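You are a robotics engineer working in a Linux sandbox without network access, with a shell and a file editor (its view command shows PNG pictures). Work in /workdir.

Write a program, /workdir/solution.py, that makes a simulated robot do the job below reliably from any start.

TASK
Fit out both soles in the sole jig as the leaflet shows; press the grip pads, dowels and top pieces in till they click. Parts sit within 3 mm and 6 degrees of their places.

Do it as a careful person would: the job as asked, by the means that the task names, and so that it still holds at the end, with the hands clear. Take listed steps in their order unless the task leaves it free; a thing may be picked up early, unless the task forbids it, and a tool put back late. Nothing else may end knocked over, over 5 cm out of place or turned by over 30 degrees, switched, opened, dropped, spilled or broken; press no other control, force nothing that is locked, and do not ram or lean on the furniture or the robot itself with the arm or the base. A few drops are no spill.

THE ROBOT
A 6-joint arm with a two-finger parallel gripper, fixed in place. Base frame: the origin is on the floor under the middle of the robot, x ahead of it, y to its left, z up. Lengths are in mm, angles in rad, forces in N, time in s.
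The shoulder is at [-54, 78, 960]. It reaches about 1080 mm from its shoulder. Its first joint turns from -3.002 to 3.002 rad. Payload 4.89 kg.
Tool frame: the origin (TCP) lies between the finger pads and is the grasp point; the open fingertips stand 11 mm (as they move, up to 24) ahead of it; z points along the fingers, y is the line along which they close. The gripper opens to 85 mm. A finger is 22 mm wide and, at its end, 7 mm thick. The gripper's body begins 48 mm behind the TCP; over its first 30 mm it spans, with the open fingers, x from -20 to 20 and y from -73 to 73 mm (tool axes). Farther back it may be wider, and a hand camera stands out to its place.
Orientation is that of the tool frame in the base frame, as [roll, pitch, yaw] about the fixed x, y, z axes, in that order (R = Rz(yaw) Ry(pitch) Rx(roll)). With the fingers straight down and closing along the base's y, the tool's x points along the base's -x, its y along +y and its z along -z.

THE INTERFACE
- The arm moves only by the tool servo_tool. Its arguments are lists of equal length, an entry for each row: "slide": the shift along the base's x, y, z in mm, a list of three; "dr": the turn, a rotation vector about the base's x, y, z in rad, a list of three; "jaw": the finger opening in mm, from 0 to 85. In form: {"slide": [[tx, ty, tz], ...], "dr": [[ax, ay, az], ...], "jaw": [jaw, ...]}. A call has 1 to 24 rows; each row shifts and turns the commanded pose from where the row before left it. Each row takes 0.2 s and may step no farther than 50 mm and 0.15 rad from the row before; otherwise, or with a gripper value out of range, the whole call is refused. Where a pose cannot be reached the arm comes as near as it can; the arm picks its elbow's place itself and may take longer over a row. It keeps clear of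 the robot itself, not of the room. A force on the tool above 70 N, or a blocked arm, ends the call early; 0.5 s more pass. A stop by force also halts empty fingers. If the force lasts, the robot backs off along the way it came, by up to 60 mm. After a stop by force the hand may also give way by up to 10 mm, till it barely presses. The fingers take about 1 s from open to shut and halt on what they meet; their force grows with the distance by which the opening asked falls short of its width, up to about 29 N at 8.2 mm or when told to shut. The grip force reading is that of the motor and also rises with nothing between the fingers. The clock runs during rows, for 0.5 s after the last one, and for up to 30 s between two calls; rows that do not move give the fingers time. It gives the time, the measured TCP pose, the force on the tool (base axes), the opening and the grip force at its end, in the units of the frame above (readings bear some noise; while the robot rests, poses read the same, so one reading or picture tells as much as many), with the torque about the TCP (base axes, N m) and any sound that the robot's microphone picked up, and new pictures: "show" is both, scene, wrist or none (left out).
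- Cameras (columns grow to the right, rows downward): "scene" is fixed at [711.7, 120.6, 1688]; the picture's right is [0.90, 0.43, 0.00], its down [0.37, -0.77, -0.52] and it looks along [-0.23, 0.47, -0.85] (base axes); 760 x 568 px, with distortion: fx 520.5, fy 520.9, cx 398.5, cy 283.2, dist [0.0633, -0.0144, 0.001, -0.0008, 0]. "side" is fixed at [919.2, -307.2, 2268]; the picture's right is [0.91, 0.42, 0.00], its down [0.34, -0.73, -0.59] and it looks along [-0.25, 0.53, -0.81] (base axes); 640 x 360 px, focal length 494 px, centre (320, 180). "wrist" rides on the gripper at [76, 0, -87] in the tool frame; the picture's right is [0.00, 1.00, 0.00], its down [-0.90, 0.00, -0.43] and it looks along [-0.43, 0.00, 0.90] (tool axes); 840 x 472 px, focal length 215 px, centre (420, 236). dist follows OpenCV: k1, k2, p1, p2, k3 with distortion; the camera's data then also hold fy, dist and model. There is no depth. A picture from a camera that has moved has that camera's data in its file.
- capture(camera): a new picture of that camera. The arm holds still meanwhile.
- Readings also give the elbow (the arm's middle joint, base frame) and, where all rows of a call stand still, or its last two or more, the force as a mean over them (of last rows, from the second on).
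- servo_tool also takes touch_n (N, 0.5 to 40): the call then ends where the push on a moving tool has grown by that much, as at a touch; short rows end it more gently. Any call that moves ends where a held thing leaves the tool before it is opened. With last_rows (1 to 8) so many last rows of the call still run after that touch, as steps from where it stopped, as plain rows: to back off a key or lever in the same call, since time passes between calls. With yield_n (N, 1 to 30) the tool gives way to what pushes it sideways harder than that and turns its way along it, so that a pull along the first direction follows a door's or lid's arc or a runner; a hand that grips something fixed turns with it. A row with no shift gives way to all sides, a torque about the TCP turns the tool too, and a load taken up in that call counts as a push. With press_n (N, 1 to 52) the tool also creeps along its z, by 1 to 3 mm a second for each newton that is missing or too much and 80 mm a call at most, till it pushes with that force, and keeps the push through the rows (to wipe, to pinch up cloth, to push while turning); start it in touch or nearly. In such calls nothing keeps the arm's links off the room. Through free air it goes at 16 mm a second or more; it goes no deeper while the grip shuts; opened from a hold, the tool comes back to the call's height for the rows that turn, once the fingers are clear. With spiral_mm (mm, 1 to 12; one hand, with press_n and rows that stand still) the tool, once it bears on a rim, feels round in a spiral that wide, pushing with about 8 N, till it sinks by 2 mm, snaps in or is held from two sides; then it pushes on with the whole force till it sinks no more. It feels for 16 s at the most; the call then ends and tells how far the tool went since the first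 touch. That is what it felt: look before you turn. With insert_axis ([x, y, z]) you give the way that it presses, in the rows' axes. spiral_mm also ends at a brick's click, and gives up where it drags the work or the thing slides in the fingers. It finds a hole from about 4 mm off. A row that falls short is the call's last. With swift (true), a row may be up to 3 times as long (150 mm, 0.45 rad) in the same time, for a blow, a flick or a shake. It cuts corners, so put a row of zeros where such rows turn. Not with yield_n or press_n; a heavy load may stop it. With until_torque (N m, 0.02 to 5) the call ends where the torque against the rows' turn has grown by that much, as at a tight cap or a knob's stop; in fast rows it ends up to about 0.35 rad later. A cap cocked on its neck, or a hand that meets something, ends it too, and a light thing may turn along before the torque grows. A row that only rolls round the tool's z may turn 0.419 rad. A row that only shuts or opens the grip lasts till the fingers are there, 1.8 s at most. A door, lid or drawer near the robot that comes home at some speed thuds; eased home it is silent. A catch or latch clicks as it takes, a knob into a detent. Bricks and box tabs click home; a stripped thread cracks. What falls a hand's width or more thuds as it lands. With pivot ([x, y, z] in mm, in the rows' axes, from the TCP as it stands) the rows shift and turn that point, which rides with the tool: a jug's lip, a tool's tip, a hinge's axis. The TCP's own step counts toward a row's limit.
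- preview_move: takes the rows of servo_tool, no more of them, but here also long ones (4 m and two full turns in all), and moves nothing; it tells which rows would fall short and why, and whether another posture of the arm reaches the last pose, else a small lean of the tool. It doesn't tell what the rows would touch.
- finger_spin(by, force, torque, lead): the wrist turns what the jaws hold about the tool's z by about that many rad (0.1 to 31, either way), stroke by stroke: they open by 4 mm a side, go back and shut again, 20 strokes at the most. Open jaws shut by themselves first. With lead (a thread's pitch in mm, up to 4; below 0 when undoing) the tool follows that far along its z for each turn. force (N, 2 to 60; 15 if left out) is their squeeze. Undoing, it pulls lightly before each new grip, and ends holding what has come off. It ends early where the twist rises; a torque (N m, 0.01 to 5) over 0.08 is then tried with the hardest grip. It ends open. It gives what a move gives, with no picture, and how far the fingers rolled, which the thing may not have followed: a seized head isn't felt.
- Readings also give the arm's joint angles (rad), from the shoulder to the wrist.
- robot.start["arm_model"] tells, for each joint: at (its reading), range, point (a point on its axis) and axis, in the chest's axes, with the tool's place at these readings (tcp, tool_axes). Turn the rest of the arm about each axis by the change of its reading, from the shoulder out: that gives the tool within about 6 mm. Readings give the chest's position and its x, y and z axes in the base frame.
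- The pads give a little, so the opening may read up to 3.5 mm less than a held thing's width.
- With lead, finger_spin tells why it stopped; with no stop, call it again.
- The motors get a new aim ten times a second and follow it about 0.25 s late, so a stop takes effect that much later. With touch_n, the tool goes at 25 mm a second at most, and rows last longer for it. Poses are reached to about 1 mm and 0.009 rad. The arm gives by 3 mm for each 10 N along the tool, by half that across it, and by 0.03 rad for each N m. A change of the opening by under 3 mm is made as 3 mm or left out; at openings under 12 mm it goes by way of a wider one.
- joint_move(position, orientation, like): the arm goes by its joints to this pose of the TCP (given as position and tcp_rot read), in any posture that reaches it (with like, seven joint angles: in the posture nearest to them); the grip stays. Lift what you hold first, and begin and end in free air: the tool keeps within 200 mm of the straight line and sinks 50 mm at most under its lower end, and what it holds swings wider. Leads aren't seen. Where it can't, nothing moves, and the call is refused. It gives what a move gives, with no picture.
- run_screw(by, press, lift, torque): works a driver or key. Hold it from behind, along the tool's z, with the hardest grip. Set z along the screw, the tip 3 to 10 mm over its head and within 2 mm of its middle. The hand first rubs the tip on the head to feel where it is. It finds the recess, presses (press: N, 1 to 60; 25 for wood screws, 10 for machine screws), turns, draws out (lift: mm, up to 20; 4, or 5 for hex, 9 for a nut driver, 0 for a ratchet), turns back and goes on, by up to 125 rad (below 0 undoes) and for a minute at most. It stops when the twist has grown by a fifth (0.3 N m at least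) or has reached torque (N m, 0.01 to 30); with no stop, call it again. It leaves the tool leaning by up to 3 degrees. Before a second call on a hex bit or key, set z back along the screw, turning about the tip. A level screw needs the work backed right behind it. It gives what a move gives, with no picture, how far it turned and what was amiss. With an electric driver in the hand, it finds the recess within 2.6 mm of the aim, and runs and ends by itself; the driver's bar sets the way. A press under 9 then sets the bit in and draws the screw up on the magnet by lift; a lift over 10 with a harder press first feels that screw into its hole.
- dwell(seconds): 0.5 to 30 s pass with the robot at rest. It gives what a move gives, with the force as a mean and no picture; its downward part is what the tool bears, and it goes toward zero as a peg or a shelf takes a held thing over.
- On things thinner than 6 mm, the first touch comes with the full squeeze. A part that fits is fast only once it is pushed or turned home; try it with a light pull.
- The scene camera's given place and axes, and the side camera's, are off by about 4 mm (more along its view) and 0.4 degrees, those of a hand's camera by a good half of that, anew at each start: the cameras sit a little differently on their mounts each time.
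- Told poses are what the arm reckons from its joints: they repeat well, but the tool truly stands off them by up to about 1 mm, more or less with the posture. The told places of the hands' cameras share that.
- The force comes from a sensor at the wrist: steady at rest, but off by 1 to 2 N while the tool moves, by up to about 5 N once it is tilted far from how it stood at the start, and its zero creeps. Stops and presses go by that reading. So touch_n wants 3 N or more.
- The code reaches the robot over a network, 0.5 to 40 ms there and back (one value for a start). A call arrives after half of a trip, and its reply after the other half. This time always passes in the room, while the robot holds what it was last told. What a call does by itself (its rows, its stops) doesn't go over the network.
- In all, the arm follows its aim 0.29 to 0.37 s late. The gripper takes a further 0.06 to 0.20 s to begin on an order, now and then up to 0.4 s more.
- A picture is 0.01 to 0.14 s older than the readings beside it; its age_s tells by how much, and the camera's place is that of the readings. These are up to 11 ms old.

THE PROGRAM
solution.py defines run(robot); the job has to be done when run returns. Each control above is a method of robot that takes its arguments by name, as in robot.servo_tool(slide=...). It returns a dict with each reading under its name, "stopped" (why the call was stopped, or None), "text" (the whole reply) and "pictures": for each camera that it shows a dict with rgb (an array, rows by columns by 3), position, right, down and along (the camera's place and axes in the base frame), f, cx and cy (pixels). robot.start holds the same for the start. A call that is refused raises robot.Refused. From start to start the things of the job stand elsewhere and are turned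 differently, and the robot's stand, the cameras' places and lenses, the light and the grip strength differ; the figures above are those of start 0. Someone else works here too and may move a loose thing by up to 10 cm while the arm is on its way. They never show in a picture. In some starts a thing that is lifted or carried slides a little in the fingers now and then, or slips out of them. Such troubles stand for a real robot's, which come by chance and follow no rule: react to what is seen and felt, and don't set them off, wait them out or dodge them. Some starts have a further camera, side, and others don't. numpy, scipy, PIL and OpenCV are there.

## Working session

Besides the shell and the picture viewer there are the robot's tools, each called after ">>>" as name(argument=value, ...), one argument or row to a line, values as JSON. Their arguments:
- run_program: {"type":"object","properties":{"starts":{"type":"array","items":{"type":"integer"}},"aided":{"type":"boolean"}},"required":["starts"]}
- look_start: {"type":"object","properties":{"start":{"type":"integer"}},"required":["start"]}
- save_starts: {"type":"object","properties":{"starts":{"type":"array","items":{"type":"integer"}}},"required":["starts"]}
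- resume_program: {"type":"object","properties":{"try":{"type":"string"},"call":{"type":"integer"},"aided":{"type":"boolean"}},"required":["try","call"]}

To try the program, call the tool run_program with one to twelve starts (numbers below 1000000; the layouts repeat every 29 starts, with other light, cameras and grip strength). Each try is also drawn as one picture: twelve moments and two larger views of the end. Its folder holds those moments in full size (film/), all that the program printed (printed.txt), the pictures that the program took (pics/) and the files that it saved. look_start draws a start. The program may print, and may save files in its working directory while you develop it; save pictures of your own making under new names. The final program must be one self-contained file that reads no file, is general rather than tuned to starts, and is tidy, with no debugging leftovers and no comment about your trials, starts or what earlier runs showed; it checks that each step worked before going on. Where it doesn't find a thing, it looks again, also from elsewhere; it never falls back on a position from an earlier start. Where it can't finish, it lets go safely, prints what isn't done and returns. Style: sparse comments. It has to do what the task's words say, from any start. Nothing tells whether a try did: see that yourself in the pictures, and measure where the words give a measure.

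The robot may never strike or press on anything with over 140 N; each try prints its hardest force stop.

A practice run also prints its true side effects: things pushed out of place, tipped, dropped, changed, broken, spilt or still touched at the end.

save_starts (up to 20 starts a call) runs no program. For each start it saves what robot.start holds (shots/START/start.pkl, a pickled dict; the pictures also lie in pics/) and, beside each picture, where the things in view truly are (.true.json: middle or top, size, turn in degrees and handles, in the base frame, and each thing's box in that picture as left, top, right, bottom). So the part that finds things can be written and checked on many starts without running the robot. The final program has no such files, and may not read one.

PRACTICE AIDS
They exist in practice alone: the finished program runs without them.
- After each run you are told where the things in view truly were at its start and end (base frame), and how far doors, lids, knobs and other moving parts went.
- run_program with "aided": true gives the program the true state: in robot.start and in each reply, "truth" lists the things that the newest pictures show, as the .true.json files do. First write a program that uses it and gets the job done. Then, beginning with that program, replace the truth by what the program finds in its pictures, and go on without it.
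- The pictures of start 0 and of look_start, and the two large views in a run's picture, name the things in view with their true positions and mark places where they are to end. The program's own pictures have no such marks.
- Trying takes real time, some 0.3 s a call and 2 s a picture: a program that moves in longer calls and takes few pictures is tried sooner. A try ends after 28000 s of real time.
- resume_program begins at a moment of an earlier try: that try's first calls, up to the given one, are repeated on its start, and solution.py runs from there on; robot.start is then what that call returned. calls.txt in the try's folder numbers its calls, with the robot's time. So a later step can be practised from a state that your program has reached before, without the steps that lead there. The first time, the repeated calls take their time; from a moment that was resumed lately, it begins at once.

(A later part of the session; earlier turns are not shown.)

```bash
cd /workdir; sed -n 290,440p src/e_job.py
```

```text
        bar, disc = found[i][1], self.match(views[0], DOWEL, plane, 25, 1, [0])[0][1]
        guesses = [(DOWEL, flat(*views[i].on_level(bar[:3, 3], z), yaw_of(bar)) @ flat(d, 0, 4) @ END_OF_LYING)
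                   for d in (0, 7, -7) for z in (self.level - 20, self.level - 28, centre[2])]
        lying = best_fit(views, guesses, (20, 20, 20, 0.3, 0.3, 0))
        frame = lying_frame(lying[0], 1)
        support = min((self.level - 32, self.level - 24, self.level), key=lambda z: abs(frame[2, 3] - 8 - z))
        level = flat(*frame[:2, 3], support + 8, yaw_of(frame)) @ END_OF_LYING
        level = fit(views, DOWEL, level, (0, 20, 20, 0.3, 0, 0))
        if level[1] > lying[1] - 0.12:
            lying = level
        guesses = [(peg, flat(*views[0].on_level(disc[:3, 3], self.level + z)))
                   for peg, z in ((DOWEL, 5), (DOWEL, -3), (RACKED_DOWEL, 5), (DOWEL, 24))]
        standing = best_fit(views, guesses, (20, 20, 20, 0.1, 0.1, 0))
        return standing if standing[1] > max(lying[1], 0.75) else lying

    def update_leads(self, views):
        for shape, leads in self.leads.items():
            for i, lead in enumerate(leads):
                T, share = fit(views, RACKED_DOWEL if shape is DOWEL else shape, lead,
                               SLIDE if shape is DOWEL else LYING, (6, 4, 2, 1.5))
                if share > 0.7:
                    leads[i] = T

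    def alike(self, step):
        """Fitted parts that could be taken for this one."""
        return self.fitted(lambda s: s.shape is step.shape or (s.is_sole and (step.is_sole or step.is_dowel)))

    def hunt(self, step, spot):
        """Look round a spot for a part that is not where it was laid out."""
        shape = LYING_DOWEL if step.is_dowel else step.shape
        view = self.overview(spot).without(self.alike(step))
        plane = flat(spot[0], spot[1], self.level - 14)
        found = self.match(view, shape, plane, 220, 1.5 if step.is_dowel else 2.5, ALL_ROUND, 6)
        if step.is_dowel:
            found = sorted(found + self.match(view, DOWEL, plane, 220, 1.0, [0], 6), key=lambda f: -f[0])
        self.robot.note('hunt', [(round(s, 2), (inv(self.jig) @ T)[:2, 3].round().tolist()) for s, T in found])  #dbg
        known = [T[:2, 3] for T in self.leads.get(step.shape, []) if not step.is_sole]
        tries = 3
        for score, place in found:
            if score < (0.12 if step.is_dowel else 0.22) or not tries:
                return None
            if all(np.linalg.norm(place[:2, 3] - p) > (70 if step.is_sole else 18) for p in known):
                T = self.examine(step, [view.on_level(place[:3, 3], self.level + z) for z in (-22, -8, 6, 20)])
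                if T is not None:
                    return T
                known.append(place[:2, 3])
                tries -= 1

    def locate(self, step, lost_at):
        """The part's pose, and whether it is still as it was laid out."""
        if lost_at is not None:
            proud = self.check(step)
            if proud is not None:
                return shifted(self.seat(step), UP * proud), False
            T = self.hunt(step, lost_at)
            if T is not None:
                return T, False
        side = 310 if step.is_sole else -310
        for spot in (None, (-20, side, 0), (70, side, 0), (-20, -side, 0)):
            if spot is not None:
                self.survey(apply(self.jig, spot), step)
            while self.leads.get(step.shape):
                T = self.inspect(step, self.leads[step.shape].pop(0))
                if T is not None:
                    return T, True
        for x, y in itertools.product((-60, 80), (side, 0, -side)):
            T = self.hunt(step, apply(self.jig, (x, y, 0)))
            if T is not None:
                return T, False
        raise GiveUp("it was not found")

    # ------------------------------------------------------------ picking

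    def seat_for(self, step, hold):
        """The seat, turned to suit the hand where the part's symmetry leaves a choice."""
        seat = self.seat(step)
        tool = seat @ inv(hold)
        if step.is_dowel:
            return seat @ flat(yaw=yaw_of(seat) - leans(tool) * step.side * np.pi / 2 - heading(tool))
        if step.shape is PAD and np.cos(heading(tool) - yaw_of(seat)) < 0:
            return seat @ flat(yaw=np.pi)
        return seat

    def direct_grasps(self, step, T):
        """Ways to take the part so that it can go straight to its seat."""
        if lies_down(step, T):
            for end in (1, -1):
                frame = lying_frame(T, end)
                tool = frame @ hand_down((2.5, 0, 11 * np.sin(SLANT) - 7.4), 0, -SLANT) @ flat(z=-tip_reach(8))
                yield Grasp(TO_FIT, 0, tool, 8, 7.4, 5.5, frame @ END_OF_LYING)
            return
        for (x, turn), flip, offset, pitch in itertools.product(
                step.grips, (0, np.pi), (0,) if step.is_dowel else (0, 7, -7, 14, -14),
                (0, 0.1, 0.2, 0.3, 0.4, 0.5, 0.6, -0.2, -0.4)):
            cost = abs(pitch) * (1 if step.is_sole else 4) + abs(offset) / 12 + turn / 2
            tool, width = grip_pose(step.shape, T, turn + flip, x * np.cos(flip) + offset, step.depth, pitch)
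            yield Grasp(TO_FIT, cost, tool, width, step.depth, min(0.55 * step.depth, 4.5), T)

    def flip_grasps(self, step, T):
        """Ways to take a part from low down at its side, so that the hand can tip it over."""
        for (x, turn), flip in itertools.product(step.grips, (0, np.pi)):
            tool, width = grip_pose(step.shape, T, turn + flip, x * np.cos(flip) - 7, step.depth, FLIP_FROM)
            yield Grasp(TO_FLIP, turn / 2, tool, width, step.depth, 0.8 * step.depth, T)

    def rough_grasps(self, step, T):
        """Ways to take a part that lies awkwardly, only to move it into the open."""
        shape, frame = (LYING_DOWEL, lying_frame(T, 1)) if lies_down(step, T) else (step.shape, T)
        depth = 7.4 if shape is LYING_DOWEL else step.depth
        for turn, offset in itertools.product(ALL_ROUND, (0, 5, -5, 10, -10)):
            tool, width = grip_pose(shape, frame, turn, offset, depth, 0)
            if 6 < width < 81:
                cost = 3 + abs(offset) / 8 + 2 * abs(np.sin(2 * turn))
                yield Grasp(TO_MOVE, cost, tool, width, depth, min(0.7 * depth, 5), T)

    def plan_grasp(self, step, T, failed):
        """The best grasp that the arm reaches and that leaves room for the fingers."""
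        hand = self.hand
        floor = self.level - 32 if step.is_sole else apply(T, step.shape.corners())[:, 2].min()
        first_choice = self.flip_grasps if face_down(step, T) else self.direct_grasps
        if T[2, 2] < 0 and not lies_down(step, T):
            T = step.shape.turned_over(T)
        relief = Relief(T[:3, 3], floor, self.obstacles(T[:3, 3]))
        plans = []
        for grasp in itertools.chain(first_choice(step, T), self.rough_grasps(step, T)):
            if grasp.purpose == TO_MOVE and any(plan.cost < 3 or plan.purpose == TO_FLIP for plan in plans):
                break
            tools = [grasp.tool]
            if grasp.purpose == TO_FIT:
                hold = inv(grasp.tool) @ grasp.part
                tools.append(self.seat_for(step, hold) @ inv(hold))
            turns = [abs(hand.wrist_turn(t)) for t in tools]
            if max(turns) > 2.85 or min(hand.spare_reach(shifted(t, UP * 35)) for t in tools) < 3:
                continue
            if leans(grasp.tool) and not hand.reaches(grasp.tool, self.cruise):
                continue
            cost = grasp.cost + 0.1 * sum(turns) + 2 * (1 + grasp.tool[2, 2])
            cost += 0.1 * np.sin(heading(grasp.tool) - yaw_of(self.jig))
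            cost += 1.5 * sum(np.allclose(grasp.tool[:3, :3], t[:3, :3], atol=0.2) for t in failed)
            for margin, price in ((16, 0), (7, 0.4)):
                margin = min(margin, 85 - grasp.width)
                rise = max(0.0, 0.6 - relief.clearance(apply(grasp.tool, gripper_points(grasp.width, margin))))
                if grasp.depth - rise >= grasp.least:
                    plans.append(grasp._replace(cost=cost + price + 3 * rise / grasp.depth,
                                                tool=shifted(grasp.tool, UP * rise), margin=margin))
        if not plans:
            raise Trouble("there is no room for the fingers")
        self.robot.note('plan', *[(round(p.cost, 2), desc(inv(p.part) @ p.tool), p.width, p.margin, p.purpose) for p in [min(plans, key=lambda plan: plan.cost)]]) if min(p.cost for p in plans) > .3 else 0  #dbg
        return min(plans, key=lambda plan: plan.cost)

    def pick(self, step, T, laid_out, failed):
        """Take the part. Gives its pose in the tool frame."""
```

```bash
cd /workdir; cat src/d_hand.py src/log.py; cat fk.py; cat sm2.sh sm3.sh lg.sh
```

```text
# ---------------------------------------------------------------- the arm

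class Hand:
    """Moves the tool and keeps the latest readings."""

    def __init__(self, robot):
        self.robot = robot
        self.reply = robot.start
        self.jaw = 85.0
        self.clicks = 0
        model = robot.start["arm_model"]
        joints, side = np.array(model["point"]), np.array(model["axis"][1])

        def span(v):
            return np.linalg.norm(v - side * (v @ side))

        self.hub = joints[0] + robot.start["chest position"]
        self.length = span(joints[3] - joints[1]) + span(joints[4] - joints[3])
        self.offset = (joints[6] - joints[0]) @ side
        roll_axis = np.array(model["axis"][6])
        self.nose = (model["tcp"] - joints[5]) @ roll_axis
        self.neck = abs((joints[6] - joints[5]) @ np.array(model["axis"][5]))

    @property
    def tool(self):
        T = pose(self.reply["position"])
        T[:3, :3] = Rot.from_euler("xyz", self.reply["tcp_rot"]).as_matrix()
        return T

    @property
    def opening(self):
        return self.reply["gripper_width"]

    @property
    def loaded(self):
        return self.jaw == 0 and self.opening > 2 and self.reply["grasp_force"] > 10

    @property
    def force(self):
        return np.array(self.reply["ft_force"], float)

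    def arm_plane(self, T):
        """The wrist's place, and the normal of the plane that the arm bends in."""
        wrist = T[:3, 3] - self.nose * T[:3, 2] - self.hub
        angle = np.arctan2(wrist[1], wrist[0]) - np.arcsin(self.offset / np.hypot(*wrist[:2]))
        return wrist, np.array([-np.sin(angle), np.cos(angle), 0])

    def spare_reach(self, T):
        wrist, side = self.arm_plane(T)
        return self.length - np.linalg.norm(wrist - self.neck * unit(np.cross(T[:3, 2], side)) - self.offset * side)

    def within_reach(self, T, spare=6):
        """T, drawn towards the robot as far as is needed."""
        inward = unit((self.hub - T[:3, 3]) * (1, 1, 0))
        for _ in range(200):
            if self.spare_reach(T) >= spare:
                break
            T = shifted(T, 2 * inward)
        return T

    def wrist_turn(self, T):
        """The last joint's angle from the middle of its range."""
        x, y, _ = self.arm_plane(T)[1] @ T[:3, :3]
        return float(np.arctan2(-x, y))

    def listen(self, reply):
        heard = str(reply.get("heard"))
        self.clicks += ("snap" in heard or "click" in heard) - ("pop" in heard)

    def picture(self, camera):
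        reply = self.robot.capture(camera=camera)
        self.listen(reply)
        return reply["pictures"][camera]

    def send(self, rows, **options):
        """Run rows of shift and turn. False if the robot stopped on the way."""
        for i in range(0, len(rows), 24):
            part = np.array(rows[i:i + 24])
            self.reply = self.robot.servo_tool(slide=part[:, :3].tolist(), dr=part[:, 3:].tolist(),
                                               jaw=[min(float(self.jaw), 85.0)] * len(part), show="none", **options)
            self.listen(self.reply)
            if self.reply["stopped"]:
                return False
        return True

    def rest(self, rows=2, **options):
        return self.send([np.zeros(6)] * rows, **options)

    def legs(self, goals):
        """Shift and turn from the tool to the first goal, and on from each goal to the next."""
        return np.array([np.r_[b[:3, 3] - a[:3, 3], Rot.from_matrix(b[:3, :3] @ a[:3, :3].T).as_rotvec()]
                         for a, b in zip([self.tool, *goals], goals)])

    def go(self, *goals, settle=1):
        """Move through the goals in straight lines."""
        rows = []
        for leg in self.legs(goals):
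            n = int(max(np.linalg.norm(leg[:3]) / 45, np.linalg.norm(leg[3:]) / 0.14)) + 1
            rows += [leg / n] * n
        if not self.send(rows + [np.zeros(6)] * settle):
            raise Trouble("a move was stopped")

    def route(self, goal, height):
        """Poses that lead to the goal by way of at least this height."""
        start = self.tool
        z = max(height, start[2, 3], goal[2, 3])
        way = [at_height(start, z), at_height(goal, z)]
        a, b = self.wrist_turn(start), self.wrist_turn(goal)
        if abs(a - b) > 2:  # keep the last joint off its stops
            middle = (way[0][:3, 3] + way[1][:3, 3]) / 2 + UP * 20
            way.insert(1, hand_down(middle, (a + b) / 2 - self.wrist_turn(hand_down(middle, 0))))
        way = [self.within_reach(T, 2) for T in way]
        if start[2, 3] > z - 2:
            way.pop(0)
        if goal[2, 3] > z - 2:
            way.pop()
        return way + [goal]

    def travel(self, goal, height, settle=2):
        self.go(*self.route(goal, height), settle=settle)

    def reaches(self, goal, height):
        legs = self.legs(self.route(goal, height))
        reply = self.robot.preview_move(slide=legs[:, :3].tolist(), dr=legs[:, 3:].tolist(), jaw=[85.0] * len(legs))
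        return "fall short" not in reply["text"]

    def line_up(self, goal, point=(0, 0, 0)):
        """Take out what is left between a point of the tool and its place at the goal."""
        for _ in range(3):
            error = apply(goal, point) - apply(self.tool, point)
            if np.hypot(*error[:2]) < 0.55 and abs(error[2]) < 0.8:
                break
            if np.linalg.norm(error) > 10:
                raise Trouble("the arm fell short")
            self.send([np.r_[0.8 * error, 0, 0, 0], np.zeros(6)])

    def push(self, shift, force, step=1.5):
        """Shift the tool till it is pushed back with this force. True if it was."""
        n = int(np.linalg.norm(shift) / step) + 1
        return not self.send([np.r_[shift / n, 0, 0, 0]] * n, touch_n=force)

    def grip(self, jaw):
        self.jaw = jaw
        self.rest()
        return self.opening


import pickle,time as _t
DROP={}
class Logged:
    def __init__(s,robot):
        s._r=robot;s.start=robot.start;s.Refused=robot.Refused;s.rec=[];s.f=open('log.txt','w');s.n=0;s.armed=False;s.want=False;s.lost=False
        s.rng=np.random.default_rng(int(abs(robot.start['pictures']['wrist']['rgb'].astype(int).sum()))+DROP.get('seed',0))
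    def __getattr__(s,name):
        def call(**k):
            if name=='servo_tool' and s.armed:
                s.armed=False;n=len(k['slide']);lo,hi=DROP.get('span',(0,1.15));i=min(int(2+s.rng.uniform(lo,hi)*(n-2)),n,21);w=s.job.hand.opening
                z=[[0,0,0]]*3;k=dict(k,slide=(k['slide']+z)[:i+3],dr=(k['dr']+z)[:i+3],jaw=[0.]*i+[min(85,w+12)]*3)
                s.note('INJECT',i,n);call(**k);o=dict(call(slide=z,dr=z,jaw=[0.]*3,show='none'));o['stopped']='injected';s.lost=True;return o
            o=getattr(s._r,name)(**k);s.n+=1
            r={a:b for a,b in o.items() if a!='pictures'}
            r['pictures']={c:{a:b for a,b in p.items() if a!='rgb'} for c,p in o.get('pictures',{}).items()}
            s.rec.append((name,k,r))
            if name=='capture':
                s.f.write(f"{s.n} capture {k}\n");s.truth=o.get('truth')
            elif name=='preview_move': s.f.write(f"{s.n} preview {o['text'][:150]}\n")
            else:
                std=('time_s','position','tcp_rot','ft_force','ft_torque','gripper_width','grasp_force','joint','elbow','chest')
                extra=[l for l in o['text'].split('\n') if not l.startswith(std)]
                d=np.sum(k['slide'],0).round(1).tolist() if 'slide' in k else ''
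                opt={a:b for a,b in k.items() if a not in('slide','dr','jaw','show')}
                s.f.write(f"{s.n} t{o.get('time_s')} {len(k.get('slide',[]))}r {d} j{k.get('jaw',[''])[-1]} {opt or ''} -> {o.get('position')} F{o.get('ft_force')} w{o.get('gripper_width')} g{o.get('grasp_force')} {' / '.join(extra)}\n")
            s.f.flush();return o
        return call
    def step(s,job):
        s.job=job;nm=job.todo[0].shape.name;s.lost=False
        s.want=s.rng.random()<max([0]+[p for k,p in DROP.items() if k in nm])
        s.invert=any(k in job.todo[0].name for k in DROP.get('flip',[]))
        if 'loc' not in s.__dict__:
            s.loc=job.locate
            def loc(step,lost):
                T,l=s.loc(step,lost)
                return (step.shape.turned_over(T),False) if s.invert else (T,l)
            job.locate=loc
            if DROP.get('square'):
                sq=job.square_up
                def square(step):
                    hand=job.hand;goal=shifted(job.nest(step.side)@flat(2.5,0),UP*(1 if step.side>0 else 12))@inv(job.pick(step,job.soles[step.side],False,[]))
                    if step.side<0: goal=shifted(goal,job.jig[:3,0]*2+job.jig[:3,1]*3)
                    hand.go(at_height(hand.tool,goal[2,3]),goal);job.put_down();s.note('=====','square');sq(step)
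                job.square_up=square
        if s.rng.random()<max([0]+[p for k,p in DROP.get('shove',{}).items() if k in nm]):
            st=job.todo[0];hand=job.hand
            with contextlib.suppress(Trouble):
                T,l=job.locate(st,None)
                if l:
                    job.leads[st.shape].insert(0,T);others=[o for sh,L in job.leads.items() for o in L if o is not T]
                    for _ in range(300):
                        a=s.rng.uniform(0,6.3);d=s.rng.uniform(30,100)*np.array([np.cos(a),np.sin(a),0]);p=apply(inv(job.jig),T[:3,3]+d)
                        if p[0]>-190+60*st.is_sole and abs(p[1])>150 and all(np.linalg.norm((o[:3,3]-T[:3,3]-d)[:2])>(40 if st.is_dowel else 62) for o in others): break
                    job.pick(st,T,l,[]);hand.go(shifted(hand.tool,UP*28),hand.within_reach(shifted(hand.tool,UP*28+d)@flat(yaw=s.rng.uniform(-.4,.4))))
                    s.note('SHOVED',apply(inv(job.jig),T[:3,3]).round(),p.round())
            job.put_down()
        if DROP.get('stop','?') in nm: raise GiveUp('practice ends here')
    truth=None
    def note(s,*a):
        if a[0] in('plugged','examine') and s.truth:
            st=s.job.todo[0];P=s.job.seat(st)[:3,3] if a[0]=='plugged' else a[3];c=[t for t in s.truth if st.shape.name.split()[0] in t['name']]
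            if c:
                t=min(c,key=lambda t:np.linalg.norm(np.array(t['centre'])-P))
                if np.linalg.norm(np.array(t['centre'])-P)<50: a=a+('TRUE',apply(inv(s.job.jig),t['centre']).round().tolist(),'tilt',t.get('tilt'))
        if a[0]=='TROUBLE' and 'face down' in a[1]: s.invert=False
        if a[0]==DROP.get('at','hold') and s.want: s.armed=True;s.want=False
        s.f.write('   # '+' '.join(str(np.round(x,2)) if isinstance(x,(float,np.ndarray)) else str(x) for x in a)+'\n');s.f.flush()
    def save(s): pickle.dump((s.rec,{a:b for a,b in s.start.items() if a!='pictures'}),open('rec.pkl','wb'))
def desc(T): return f'{T[:3,3].round(2).tolist()} yaw {np.degrees(yaw_of(T)):.2f} tilt {np.degrees(T[:3,2][:2]).round(2).tolist()}'
np.set_printoptions(precision=2,suppress=True,linewidth=200)
import sys,os;os.system('sh mk.sh log.py e_job.py')
from q import *
import solution as so
class R:
    def note(s,*a): print('  #',*[np.round(x,2) if isinstance(x,(float,np.ndarray)) else x for x in a])
def fake(d,ndone,start=None):
    S,M,J,w=setup(d);j=so.Job.__new__(so.Job);j.robot=R();j.mount=M;j.jig=J;j.level=J[2,3]+10;j.white=w
    st=so.leaflet();j.done,j.todo=st[:ndone],st[ndone:];j.soles={s:j.nest(s) for s in (1,-1)};j.leads={};j.stands=[]
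    i=int(d.split('start')[-1]);r=R();r.start=pk(d+'/rec.pkl')[1];j.hand=so.Hand(r)
    def feed(ns):
        it=iter(ns)
        def ld(*a,**k):
            s=S[next(it)];p=dict(s['p']);p['rgb']=cv2.imread(s['f'])[...,::-1];v=so.View(p,s['tool']@M);v.hide_gripper(s['tool'],s['w']);return v
        j.look_down=ld
    return j,feed,S
python3 sm.py "$@" | sed -e 's/| ins[^|]*| pregrasp[^|]*//g' -e 's/| jig.*//' -e 's/np.float64//g' -e 's/| hold [^|<]*//g' -e 's/,(0\.[01],\[[^]]*\])//g' -e 's/\(| examine\) [a-z ]* \[[^]]*\] \[[^]]*\] \[[^]]*\]/\1/g' -e 's/\(| err \[[^]]*\]\)[^|<]*/\1 /g' -e 's/| sole [^|]*//g' -e 's/  */ /g' -e 's/\.0\b//g' -e 's/TROUBLE/!!/g' -e 's/ t\[0,0\]//g'
sh sm2.sh "$@" | grep -E '!!|##|SHOV' | sed -e 's/| check 0 [^|]*//g' -e 's/| underside[^|]*//g' -e 's/| hunt \[\(([^)]*)\)[^|]*/| hunt \1 /g' -e 's/| held [^|]*| loose[^|]*/| S /g' -e 's/| check -0[^|]*//g'
d=${1:-$(ls -d runs/* | tail -1)}
grep -v capture $d/log.txt | sed -e 's/F\[[^]]*\] \(w[0-9.]* g[0-9.-]*\) mean force: /\1 M/' -e 's/; the commanded pose now lies.*got//' -e 's/the force on the tool changed by as much as was asked/touch/' -e "s/{'touch_n': /T/"
```

```bash
cd /workdir; cat src/a_geom.py src/b_shapes.py
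```

```text
"""Fit out two shoe soles in the sole jig: soles, grip pads, dowels, three heel lifts, top pieces.

Poses are 4x4 matrices in the base frame (mm). A part's frame lies in the middle of its
top face, x towards the toe. The jig's frame lies on top of its blue rests.
"""
import collections
import contextlib
import copy
import functools
import itertools

import cv2
import numpy as np
from scipy.interpolate import PchipInterpolator
from scipy.spatial.transform import Rotation as Rot

UP = np.array([0.0, 0.0, 1.0])


class Trouble(Exception):
    """A step did not work and may be tried again."""


class Awkward(Trouble):
    """The part in the fingers has to be laid in the open, with the hand so turned and leant, and taken anew."""

    def __init__(self, reason, turn=0.0, pitch=0.0):
        super().__init__(reason)
        self.turn, self.pitch = turn, pitch


class GiveUp(Exception):
    """The job cannot be finished."""


# ---------------------------------------------------------------- geometry

def pose(p=(0, 0, 0), turn=(0, 0, 0)):
    T = np.eye(4)
    T[:3, :3] = Rot.from_rotvec(turn).as_matrix()
    T[:3, 3] = p
    return T


def flat(x=0.0, y=0.0, z=0.0, yaw=0.0):
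    return pose((x, y, z), (0, 0, yaw))


def apply(T, points):
    return np.asarray(points, float) @ T[:3, :3].T + T[:3, 3]


def inv(T):
    return np.linalg.inv(T)


def yaw_of(T):
    return float(np.arctan2(T[1, 0], T[0, 0]))


def tilt_of(T):
    return float(np.arccos(np.clip(T[2, 2], -1, 1)))


def shifted(T, d):
    return pose(d) @ T


def at_height(T, z):
    return shifted(T, UP * (z - T[2, 3]))


def unit(v):
    return v / np.maximum(np.linalg.norm(v, axis=-1, keepdims=True), 1e-9)


def hand_down(p, yaw, pitch=0.0):
    """Tool pose with the fingers down, leaning by pitch towards yaw, the camera behind them."""
    return flat(*p, yaw) @ pose(turn=(0, np.pi - pitch, 0))


def heading(tool):
    return float(np.arctan2(-tool[0, 1], tool[1, 1]))


def robust_solve(residuals, sigma, scale=0.35):
    """Gauss-Newton with Cauchy weights; sigma is each unknown's prior spread (0: fixed)."""
    sigma = np.asarray(sigma, float)
    free = np.flatnonzero(sigma)
    x = np.zeros(len(sigma))
    r0 = residuals(x)
    steps = np.eye(len(sigma))[free] * 1e-4
    J = np.stack([(residuals(s) - r0) / 1e-4 for s in steps], axis=1)
    r = r0
    for width in (6, 4, 2, 1.5, 1, 1, 1, 1):
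        w = 1 / (1 + (r / (scale * width)) ** 2)
        H = (J.T * w) @ J + np.diag(1 / sigma[free] ** 2)
        x[free] = -np.linalg.solve(H, (J.T * w) @ r0)
        r = r0 + J @ x[free]
    return x, r


# ---------------------------------------------------------------- the parts

def circle(x, y, radius, n=20):
    a = np.arange(n) * 2 * np.pi / n
    return np.c_[x + radius * np.cos(a), y + radius * np.sin(a)]


def box(x, y, length, width):
    return np.array([(-1, -1), (1, -1), (1, 1), (-1, 1)]) * (length / 2, width / 2) + (x, y)


def sole_outline(side):
    x = [-122.5, -122, -120, -115, -110, -100, -90, -80, -70, -60, -50, -40, -30, -20, -10, 0,
         10, 20, 30, 40, 50, 60, 70, 80, 90, 100, 110, 115, 120, 122, 122.8]
    width = [0, 9.5, 20.2, 34.6, 42.7, 51.8, 55.4, 56.6, 57.1, 56.5, 54.7, 52.5, 51.4, 52.4, 56.3,
             61.1, 66.6, 73.5, 79.7, 82.4, 81.7, 79.9, 77.6, 72.3, 64.6, 55, 41.7, 32.5, 19.1, 10, 0]
    s = 0.15 - 122.65 * np.cos(np.linspace(0, np.pi, 90))
    half = PchipInterpolator(x, width)(s) / 2
    swing = side * np.interp(s, [-50, -10, 10, 30, 50, 70, 90, 123], [0, 0.15, 0.42, 0.9, 1.7, 2.85, 4.3, 7.15])
    return np.vstack([np.c_[s, swing - half], np.c_[s, swing + half][-2:0:-1]])


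def heel_outline(inset):
    half = np.array([(32, 28.25), (20, 28.4), (6.5, 27.9), (0.5, 27.6), (-4.4, 27.2), (-9.1, 26.15),
                     (-13.6, 24.35), (-17.8, 22.25), (-21.8, 19.8), (-25.2, 16.6), (-28, 12.9),
                     (-30.2, 8.9), (-31.7, 4.6), (-32, 0)]) * (1 - inset / 32, 1 - inset / 28.4)
    return np.vstack([half, half[-2::-1] * (1, -1)])


def edge_points(polygon, spacing):
    """Points along a counter-clockwise polygon, and their outward normals."""
    sides = np.roll(polygon, -1, axis=0) - polygon
    ends = np.cumsum(np.linalg.norm(sides, axis=1))
    n = int(ends[-1] / spacing)
    s = (np.arange(n) + 0.5) * ends[-1] / n
    i = np.searchsorted(ends, s)
    along = unit(sides[i])
    points = polygon[i] + sides[i] - along * (ends[i] - s)[:, None]
    return points, np.c_[along[:, 1], -along[:, 0]]


RGB, HUE = np.eye(3), np.array([[1.0], [0.0], [-1.0]])


class Shape:
    """A flat part. Its colour is log(red/green), log(blue/green) and log brightness against the bench."""

    channels = RGB

    def __init__(self, name, outlines, thick, colour, holes=(), spacing=2.5, bevel=0.0):
        self.name, self.outlines, self.thick, self.bevel = name, outlines, thick, bevel
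        self.colour, self.holes = np.array(colour), [circle(*h) for h in holes]
        rims = [edge_points(o, spacing) for o in outlines]
        bores = [edge_points(h, 1.2) for h in self.holes]
        points = np.vstack([p for p, _ in rims + bores])
        normals = np.vstack([n for _, n in rims] + [-n for _, n in bores])
        self.points = np.c_[points, np.zeros(len(points))]
        self.normals = np.c_[normals, np.zeros(len(points))]
        self.on_rim = np.arange(len(points)) < sum(len(p) for p, _ in rims)
        self.radius = np.linalg.norm(points, axis=1).max()

    def squeezed(self, axis, width):
        """The shape as it is when rubber is pinched to this width along its x (0) or y (1)."""
        scale = np.ones(2)
        scale[axis] = min(1.0, width / np.ptp(self.outlines[0][:, axis]))
        return Shape(self.name, [self.outlines[0] * scale], self.thick, self.colour, bevel=self.bevel)

    def turned_over(self, T):
        return T @ pose((0, 0, -self.thick), (np.pi, 0, 0))

    def breadth(self, turn, x):
        """Middle and width of what fingers close on, at x along a line so turned from the part's own."""
        along, across = (self.points @ flat(yaw=turn)[:3, :3])[:, :2].T
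        across = across[abs(along - x) < 11]
        return (across.min() + across.max()) / 2, round(np.ptp(across))

    def corners(self):
        top = self.points[self.on_rim]
        return np.vstack([top, top - UP * self.thick])

    def contour(self, view, T, radius, walls):
        """Edge points that can be told apart within radius pixels, and their normals in the picture."""
        normals = self.normals @ T[:3, :3].T
        top = apply(T, self.points)
        uv = view.project(top)
        n = unit(view.project(top + 0.2 * np.cross(T[:3, 2], normals)) - uv)[:, ::-1] * (1, -1)
        wall = abs(((view.project(top - T[:3, 2] * self.thick) - uv) * n).sum(axis=1))
        ray = top - view.camera[:3, 3]
        slant = np.arctan2((ray * normals).sum(axis=1), -ray @ T[:3, 2])[:, None]
        facing = self.on_rim & (slant[:, 0] < 0)
        inset = self.bevel * self.on_rim[:, None] * (self.normals * (1 - np.cos(slant)) + UP * (1 - abs(np.sin(slant))))
        wide = facing & (wall > 3.5) & walls
        use_top = ~facing | (wall < 0.5) | (wide & (radius < 0.6 * wall))
        use_foot = wide | (facing & (radius > 2.5) & walls)
        return (np.vstack([(self.points - inset)[use_top], self.points[use_foot] - UP * self.thick]),
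                np.vstack([n[use_top], n[use_foot]]))


class Peg(Shape):
    """A chamfered dowel, of which length stands out of its hole."""

    def __init__(self, length, channels):
        super().__init__("dowel", [circle(0, 0, 4)], length, (0.27, -0.36, -0.3), spacing=1.0)
        self.channels = channels
        rings = [(2.5, 0), (4, -1.5), (4, -min(length, 27.5))] + [(2.5, -29)] * (length == 29)
        self.skin = np.vstack([np.c_[circle(0, 0, r, 48), np.full(48, z)] for r, z in rings])

    def contour(self, view, T, radius, walls):
        uv = view.project(apply(T, self.skin))
        hull = cv2.convexHull(uv.astype(np.float32), returnPoints=False)[:, 0]
        ends = np.r_[hull, hull[:1]]
        way = np.r_[0, np.cumsum(np.linalg.norm(np.diff(uv[ends], axis=0), axis=1))]
        s = np.arange(0.3, way[-1], 0.7)
        i = np.searchsorted(way, s) - 1
        points = np.stack([np.interp(s, way, c) for c in self.skin[ends].T], axis=1)
        return points, unit(uv[ends[i + 1]] - uv[ends[i]])[:, ::-1] * (1, -1)


HEEL_X, DOWEL_X = -90.5, (-77.5, -103.5)
PAD_X, PAD_Y = 55.7, 2.0
NEST_Y = 65.1
LEFT, RIGHT = 1, -1


def make_sole(name, side):
    holes = [(x, 0, 4.05) for x in DOWEL_X] + [(PAD_X + d, side * PAD_Y, 3.8) for d in (-22, 22)]
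    return Shape(name, [sole_outline(side)], 10, (0.3, -0.37, -0.45), holes, 3.5)


def make_lift(name, inset, colour):
    return Shape(name, [heel_outline(inset)], 6, colour, [(-13, 0, 4.6), (13, 0, 4.6)])


SOLES = {LEFT: make_sole("left sole", LEFT), RIGHT: make_sole("right sole", RIGHT)}
PAD = Shape("grip pad", [circle(0, 0, 1, 64) * (40, 25)], 6, (0.71, -0.05, -0.95), bevel=0.7)
DOWEL, RACKED_DOWEL, HELD_DOWEL = Peg(29, HUE), Peg(21, HUE), Peg(29, RGB)
LYING_DOWEL = Shape("dowel", [box(0, 0, 28, 7)], 8, (0.24, -0.3, -0.5))
END_OF_LYING = pose((14.5, 0, -4), (0, np.pi / 2, 0))
DARK = make_lift("dark lift", 0, (0.26, -0.07, -1.1))
PALE = make_lift("pale lift", 0.45, (0.11, -0.19, -0.15))
TAN = make_lift("tan lift", 0.85, (0.48, -0.46, -0.55))
TOP = Shape("top piece", [heel_outline(1.15)], 9, (0.02, 0.05, -1.4))
JIG = Shape("jig", [box(x, side * y, length, width) for side in (LEFT, RIGHT)
                    for x, y, length, width in ((-87, NEST_Y, 59, 39.8), (55.4, 69.4, 75.2, 46))],
            14, (-0.4, 0.5, -0.8), spacing=4, bevel=2)

NEST_PINS = [(-128, 0), (-82, 33.3), (-82, -33.3), (13, 39.5), (13, -39.5), (90, 41.5), (90, -33)]
BENCH_Z = 740.0
```

```bash
cd /workdir; cat src/c_vision.py
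```

```text
# ---------------------------------------------------------------- vision

def tip_reach(opening):
    """How far the fingertips stand ahead of the TCP."""
    return float(np.sqrt(57.15 ** 2 - (opening / 2 - 5.4) ** 2) - 33.25)


def block(xs, ys, zs):
    return np.array([(x, y, z) for x in xs for y in ys for z in zs], float)


def gripper_blocks(opening):
    """Corners of the gripper's convex pieces, in the tool frame."""
    half, tip = opening / 2, tip_reach(opening)
    blocks = [block((-38, 38), (-45, 45), (-60, -70))]
    for s in (1, -1):
        blocks += [block((-11, 11), (s * half, s * (half + 7.5)), (tip, tip - 38)),
                   block((-9, 9), (s * (half + 7), s * (half + 15)), (tip - 14, tip - 40)),
                   np.vstack([block((-19, 19), (s * half, s * (half + 32)), (tip - 38,)),
                              block((-19, 19), (s * 6, s * 75), (-68,))])]
    return blocks


class View:
    """A picture with its camera's pose."""

    def __init__(self, picture, camera=None):
        self.image = picture["rgb"].astype(np.float32)
        self.focal = np.array([picture["f"], picture.get("fy", picture["f"])])
        self.centre = np.array([picture["cx"], picture["cy"]])
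        self.dist = picture.get("dist")
        if camera is None:
            camera = pose(picture["position"])
            camera[:3, :3] = np.c_[picture["right"], picture["down"], picture["along"]]
        self.camera = camera
        self.clear = np.zeros(self.image.shape[:2], np.uint8)
        self.clear[4:-4, 4:-4] = 1

    def project(self, points, camera=None):
        camera = self.camera if camera is None else camera
        q = (points - camera[:3, 3]) @ camera[:3, :3]
        xy = np.clip(q[..., :2] / np.maximum(q[..., 2:], 1.0), -8, 8)
        if self.dist is not None:
            k1, k2, p1, p2, k3 = self.dist
            x, y = xy[..., 0], xy[..., 1]
            r2 = np.minimum(x * x + y * y, 1.5)
            gain = 1 + k1 * r2 + k2 * r2 ** 2 + k3 * r2 ** 3
            xy = np.stack([x * gain + 2 * p1 * x * y + p2 * (r2 + 2 * x * x),
                           y * gain + 2 * p2 * x * y + p1 * (r2 + 2 * y * y)], axis=-1)
        return xy * self.focal + self.centre

    def on_level(self, point, z):
        """Where the line of sight through a point crosses a height."""
        ray = point - self.camera[:3, 3]
        return point + ray * (z - point[2]) / ray[2]

    def hide(self, points, margin=3):
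        hull = cv2.convexHull(np.round(self.project(points)).astype(np.int32))
        cv2.fillConvexPoly(self.clear, hull, 0)
        cv2.polylines(self.clear, [hull], True, 0, 2 * margin)

    def hide_gripper(self, tool, opening):
        for corners in gripper_blocks(opening):
            self.hide(apply(tool, corners), 2)

    def without(self, things):
        """The same view with these (shape, pose) pairs masked out."""
        other = copy.copy(self)
        other.clear = self.clear.copy()
        for shape, T in things:
            other.hide(apply(T, shape.corners()))
        return other

    def sample(self, uv, source=None, mode=cv2.INTER_CUBIC):
        uv = uv.astype(np.float32)
        return cv2.remap(self.image if source is None else source, uv[..., 0], uv[..., 1], mode)

    def sees(self, uv):
        return self.sample(np.atleast_2d(uv).reshape(-1, uv.shape[-2], 2), self.clear,
                           cv2.INTER_NEAREST).reshape(uv.shape[:-1]) > 0

    def plan(self, plane, half, step):
        """The picture laid on a plane: columns along its x, rows along its y."""
        s = np.arange(-int(half / step), int(half / step) + 1) * step
        x, y = np.meshgrid(s, s)
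        uv = self.project(apply(plane, np.stack([x, y, 0 * x], axis=-1)))
        return self.sample(uv, mode=cv2.INTER_LINEAR), self.sees(uv)

    def edges(self, uv, normal, radius, channels):
        """Offset (px) and strength of the best colour edge along each normal."""
        t = np.arange(-radius - 1.5, radius + 1.51, 0.25)
        across = normal[:, ::-1] * (-0.7, 0.7)
        line = uv[:, None] + t[:, None] * normal[:, None]
        profile = sum(self.sample(line + k * across[:, None]) for k in (-1, 0, 1)) @ channels / 3
        slope = np.linalg.norm(profile[:, 4:] - profile[:, :-4], axis=2)
        t = t[2:-2]
        peak = np.zeros(slope.shape, bool)
        peak[:, 1:-1] = (slope[:, 1:-1] >= slope[:, 2:]) & (slope[:, 1:-1] >= slope[:, :-2])
        rated = slope * peak * np.exp(-0.5 * (t / radius) ** 2)
        best = rated.argmax(axis=1)
        strength = (slope * peak)[np.arange(len(uv)), best]
        w = np.maximum(slope - 0.6 * strength[:, None], 0) * (abs(t - t[best, None]) < 1.3)
        return (w @ t) / np.maximum(w.sum(axis=1), 1e-6), strength


def likeness(rgb, white, colour):
    """From 0 to 1: how well pixels match a part's colour."""
    level = np.log((np.maximum(rgb, 0) + 4) / (white + 4))
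    hue = np.stack([level[..., 0] - level[..., 1], level[..., 2] - level[..., 1]], axis=-1)
    size = np.linalg.norm(colour[:2])
    off = hue - colour[:2]
    along = off @ colour[:2] / size
    across = (off ** 2).sum(axis=-1) - along ** 2
    grain = (2.5 / (np.maximum(rgb, 0).mean(axis=-1) + 4)) ** 2
    d2 = along ** 2 / ((0.05 + 0.17 * size) ** 2 + grain) + across / ((0.055 + 0.07 * size) ** 2 + grain)
    d2 += ((level.mean(axis=-1) - colour[2]) / 0.5) ** 2
    return np.exp(-0.25 * d2 ** 2).astype(np.float32)


def stencil(shape, yaw, step):
    """Kernel that averages over a shape and takes off the average over a band round it."""
    band = max(2, round(5 / step))
    n = int(shape.radius / step) + band + 1
    turn = flat(yaw=yaw)[:2, :2]
    inside = np.zeros((2 * n + 1, 2 * n + 1), np.uint8)

    def fill(polygons, value):
        for polygon in polygons:
            cv2.fillPoly(inside, [np.round((polygon @ turn.T / step + n) * 16).astype(np.int32)], value, shift=4)

    fill(shape.outlines, 1)
    fill(shape.holes, 0)
    around = cv2.dilate(inside, cv2.getStructuringElement(cv2.MORPH_ELLIPSE, (2 * band + 1,) * 2)) - inside
    weight = 1.8 if shape.radius < 16 else 1.0
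    return (inside / inside.sum() - weight * around / around.sum()).astype(np.float32)


def candidates(view, shape, plane, half, step, yaws, rate, count=1):
    """The best matches of a shape on a plane, as (score, pose), best first."""
    rgb, seen = view.plan(plane, half + shape.radius + 6, step)
    rating = np.where(seen, rate(rgb), 0.3).astype(np.float32)
    scores = np.stack([cv2.filter2D(rating, -1, stencil(shape, yaw, step), borderType=cv2.BORDER_REPLICATE)
                       for yaw in yaws])
    best = scores.max(axis=0)
    middle = len(best) // 2
    y, x = (np.indices(best.shape) - middle) * step
    best[np.maximum(abs(x), abs(y)) > half] = -1
    found = []
    for _ in range(count):
        i = np.unravel_index(best.argmax(), best.shape)
        found.append((float(best[i]), plane @ flat(x[i], y[i], 0, yaws[scores[:, i[0], i[1]].argmax()])))
        best[np.hypot(x - x[i], y - y[i]) < max(12, min(shape.radius, 45))] = -1
    return found


def match_edges(view, shape, T, radius, walls=True):
    """Pair a shape's visible edges with the picture's: points, pixels, pixel normals, number tried."""
    points, n = shape.contour(view, T, radius, walls)
    uv = view.project(apply(T, points))
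    seen = view.sees(uv)
    if not seen.any():
        return points[:0], uv[:0], n[:0], 0
    points, uv, n = points[seen], uv[seen], n[seen]
    offset, strength = view.edges(uv, n, radius, shape.channels)
    good = strength > 5
    return points[good], (uv + offset[:, None] * n)[good], n[good], len(uv)


LYING = (20, 20, 0, 0, 0, 0.3)
LEVEL = (20, 20, 10, 0, 0, 0.3)
LOOSE = (20, 20, 10, 0.2, 0.2, 0.3)


def fit(views, shape, T, sigma=LYING, radii=(4, 3, 2, 1.5, 1.5), axes=np.eye(3)):
    """Refine a pose on the pictures' edges. Gives it with the share of edges that agree.

    sigma tells how freely it may shift along and turn about the given axes of its frame.
    """
    share = 0.0
    for radius in radii:
        pairs = [(view, *match_edges(view, shape, T, radius)) for view in views]
        if sum(len(p[1]) for p in pairs) < 8:
            return T, 0.0

        def residuals(x):
            moved = T @ pose(axes @ x[:3], axes @ x[3:])
            return np.concatenate([((view.project(apply(moved, points)) - uv) * n).sum(axis=1)
                                   for view, points, uv, n, _ in pairs])

        x, r = robust_solve(residuals, sigma)
        T = T @ pose(axes @ x[:3], axes @ x[3:])
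        share = np.sum(abs(r) < 0.7) / max(sum(p[-1] for p in pairs), 0.3 * len(shape.points))
    return T, float(share)


def best_fit(views, guesses, sigma, radii=(8, 6, 4, 3, 2, 1.5, 1.5), axes=np.eye(3), possible=lambda T: True):
    """The best of the fits from several (shape, pose) guesses."""
    best = (guesses[0][1], 0.0)
    for shape, guess in guesses:
        T, share = fit(views, shape, guess, sigma, radii, axes)
        if share > best[1] and possible(T):
            best = (T, share)
        if best[1] > 0.93:
            break
    return best


def agreement(found):
    """How well the (score, pose) matches from several views tell of one thing."""
    return sum(score for score, _ in found) - np.std([T[:2, 3] for _, T in found], axis=0).sum() / 20


def triangulate(views, points):
    """Where the lines of sight from each view through its point meet."""
    rays = [unit(p - view.camera[:3, 3]) for view, p in zip(views, points)]
    across = [np.eye(3) - np.outer(ray, ray) for ray in rays]
    return np.linalg.solve(sum(across), sum(a @ p for a, p in zip(across, points)))


def blueness(rgb):
    red, green, blue = np.moveaxis(np.maximum(rgb, 0) + 4, -1, 0)
    return np.clip(np.minimum(np.log(blue / red) - 0.25, np.log(blue / green) - 0.15) / 0.15, 0, 1)


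def spot_jig(view):
    """Rough pose of the jig anywhere in reach, with its score."""
    plane = flat(0, 0, BENCH_Z + 22)
    _, T = candidates(view, JIG, plane, 1100, 6, np.radians(np.arange(0, 360, 6)), blueness)[0]
    yaws = np.radians(np.r_[-8:9, 172:189])
    return candidates(view, JIG, T, 40, 2, yaws, blueness)[0]


def calibrate(shots, mount, jig):
    """Camera mount and jig pose that explain the rests' edges in all (view, tool pose) shots."""
    share = 0.0
    for radius in (6, 4, 3, 2, 1.5, 1.5):
        pairs = []
        for view, tool in shots:
            view.camera = tool @ mount
            pairs.append((view, tool, *match_edges(view, JIG, jig, radius, walls=False)))

        def residuals(x):
            camera, T = mount @ pose(x[:3], x[3:6]), jig @ flat(x[6], x[7], 0, x[8])
            return np.concatenate([((view.project(apply(T, points), tool @ camera) - uv) * n).sum(axis=1)
                                   for view, tool, points, uv, n, _ in pairs])

        x, r = robust_solve(residuals, (3, 3, 3, 0.005, 0.005, 0.005, 20, 20, 0.2), 0.5)
        mount, jig = mount @ pose(x[:3], x[3:6]), jig @ flat(x[6], x[7], 0, x[8])
        share = np.sum(abs(r) < 1) / max(sum(p[-1] for p in pairs), 200)
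    return mount, jig, share
```

```bash
cd /workdir; ls runs | tail -8; sh sm3.sh runs/033_start52 | cut -c1-900 | head -5; grep -n -E "examine|SHOVED|jig" runs/033_start52/log.txt | head -8 | cut -c1-330; cat q.py | head -40
```

```text
032_start46
032_start47
033_start48
033_start49
033_start50
033_start51
033_start52
033_start53
## runs/033_start52 
right: | ins 0.6 0.99 | plan ((0.8),'[-39.5,0,6.7] y180 t[27.5,0]',53,16,'fit') | pregrasp [-0.2,0,0] y-0.1 0.99 | SHOVED [-34. 398. 10.] [-90. 451. 10.] | ins 0.3 0.31 | ins 0 0.12 | ins 0.6 0.27 | ins 0.4 0.28 | ins 0.6 0.52 | ins 0.4 0.22 | hunt (0.7,[-94,453]) | examine y24.4 t[5.3,3.6] 1 in jig [-90.8 445.7 7.8] TRUE [-92,445,3] t7 | !! there is no room for the fingers | hunt (0.7,[-87,449]) | examine y24.5 t[5.4,3.4] 1 in jig [-90.7 445.8 7.9] TRUE [-92,445,3] t7 | !! there is no room for the fingers | hunt (0.7,[-91,449]) | examine y24.4 t[5.3,3.3] 1 in jig [-90.8 445.9 7.7] TRUE [-92,445,3] t7 | !! there is no room for the fingers | hunt (0.7,[-87,449]) | examine y24.4 t[5.3,3.6] 1 in jig [-90.7 445.6 7.9] TRUE [-92,445,3] t7 | !! there is no room for the fingers | hunt (0.7,[-87,449]) | examine y24.4 t[5.4,3.5] 1 in jig [-91 445.6 7.9] TRUE [-92,445,3] t7 | !! there is no room f
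14:   # jig [443.52, 732.4, 762.19] yaw 44.95 tilt [0.0, 0.0] 0.99 level 772.19 mount [-0.28  2.44  1.6 ] [0.85 4.3  1.58] [208.31 201.69 191.57]
57:   # SHOVED [-34. 398.  10.] [-90. 451.  10.]
97:   # examine right sole [0.73, 0.71, 0.73] [ 59.2  977.37 774.81] [64.36, 983.68, 770.02] yaw 24.43 tilt [5.31, 3.63] 0.98 in jig [-90.8  445.72   7.84] TRUE [-92.0, 445.0, 3.0] tilt 7
113:   # examine right sole [0.72, 0.7, 0.72] [ 63.74 979.93 771.69] [64.38, 983.85, 770.05] yaw 24.46 tilt [5.37, 3.44] 0.99 in jig [-90.66 445.82   7.86] TRUE [-92.0, 445.0, 3.0] tilt 7
129:   # examine right sole [0.74, 0.71, 0.73] [ 60.09 978.34 774.9 ] [64.17, 983.82, 769.87] yaw 24.38 tilt [5.29, 3.34] 0.99 in jig [-90.83 445.94   7.68] TRUE [-92.0, 445.0, 3.0] tilt 7
145:   # examine right sole [0.74, 0.71, 0.75] [ 60.67 980.19 770.81] [64.54, 983.7, 770.07] yaw 24.39 tilt [5.31, 3.64] 0.98 in jig [-90.65 445.6    7.88] TRUE [-92.0, 445.0, 3.0] tilt 7
161:   # examine right sole [0.74, 0.71, 0.74] [ 59.87 977.83 774.65] [64.28, 983.47, 770.11] yaw 24.45 tilt [5.36, 3.54] 0.99 in jig [-90.99 445.62   7.92] TRUE [-92.0, 445.0, 3.0] tilt 7
177:   # examine right sole [0.73, 0.71, 0.73] [ 60.5  982.16 766.86] [64.3, 983.81, 770.11] yaw 24.46 tilt [5.37, 3.46] 0.99 in jig [-90.74 445.84   7.93] TRUE [-92.0, 445.0, 3.0] tilt 7
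from off import *
import sys
def crop(S,M,n,P,half=60,k=4):
    v=view(S[n],M);c=v.project(np.array([P]))[0].round().astype(int)-half
    im=cv2.warpAffine(v.image,np.array([[k,0,-k*c[0]],[0,k,-k*c[1]]],float),(2*half*k,2*half*k),flags=cv2.INTER_CUBIC)
    im=np.clip(im*1.3,0,255).astype(np.uint8).copy();cv2.putText(im,str(n),(5,20),0,.6,(255,255,0),2);return im
def held(d,ns,half=60,k=3,z=25):
    S,M,J,w=setup(d)
    return np.hstack([crop(S,M,n,apply(S[n]['tool'],(0,0,z)),half,k) for n in ns])
if __name__=='__main__':
    a=held('runs/014_start5',[146,154,172],40,5);b=held('runs/014_start9',[202,207],100,3)
    show(np.vstack([a,b]))
```

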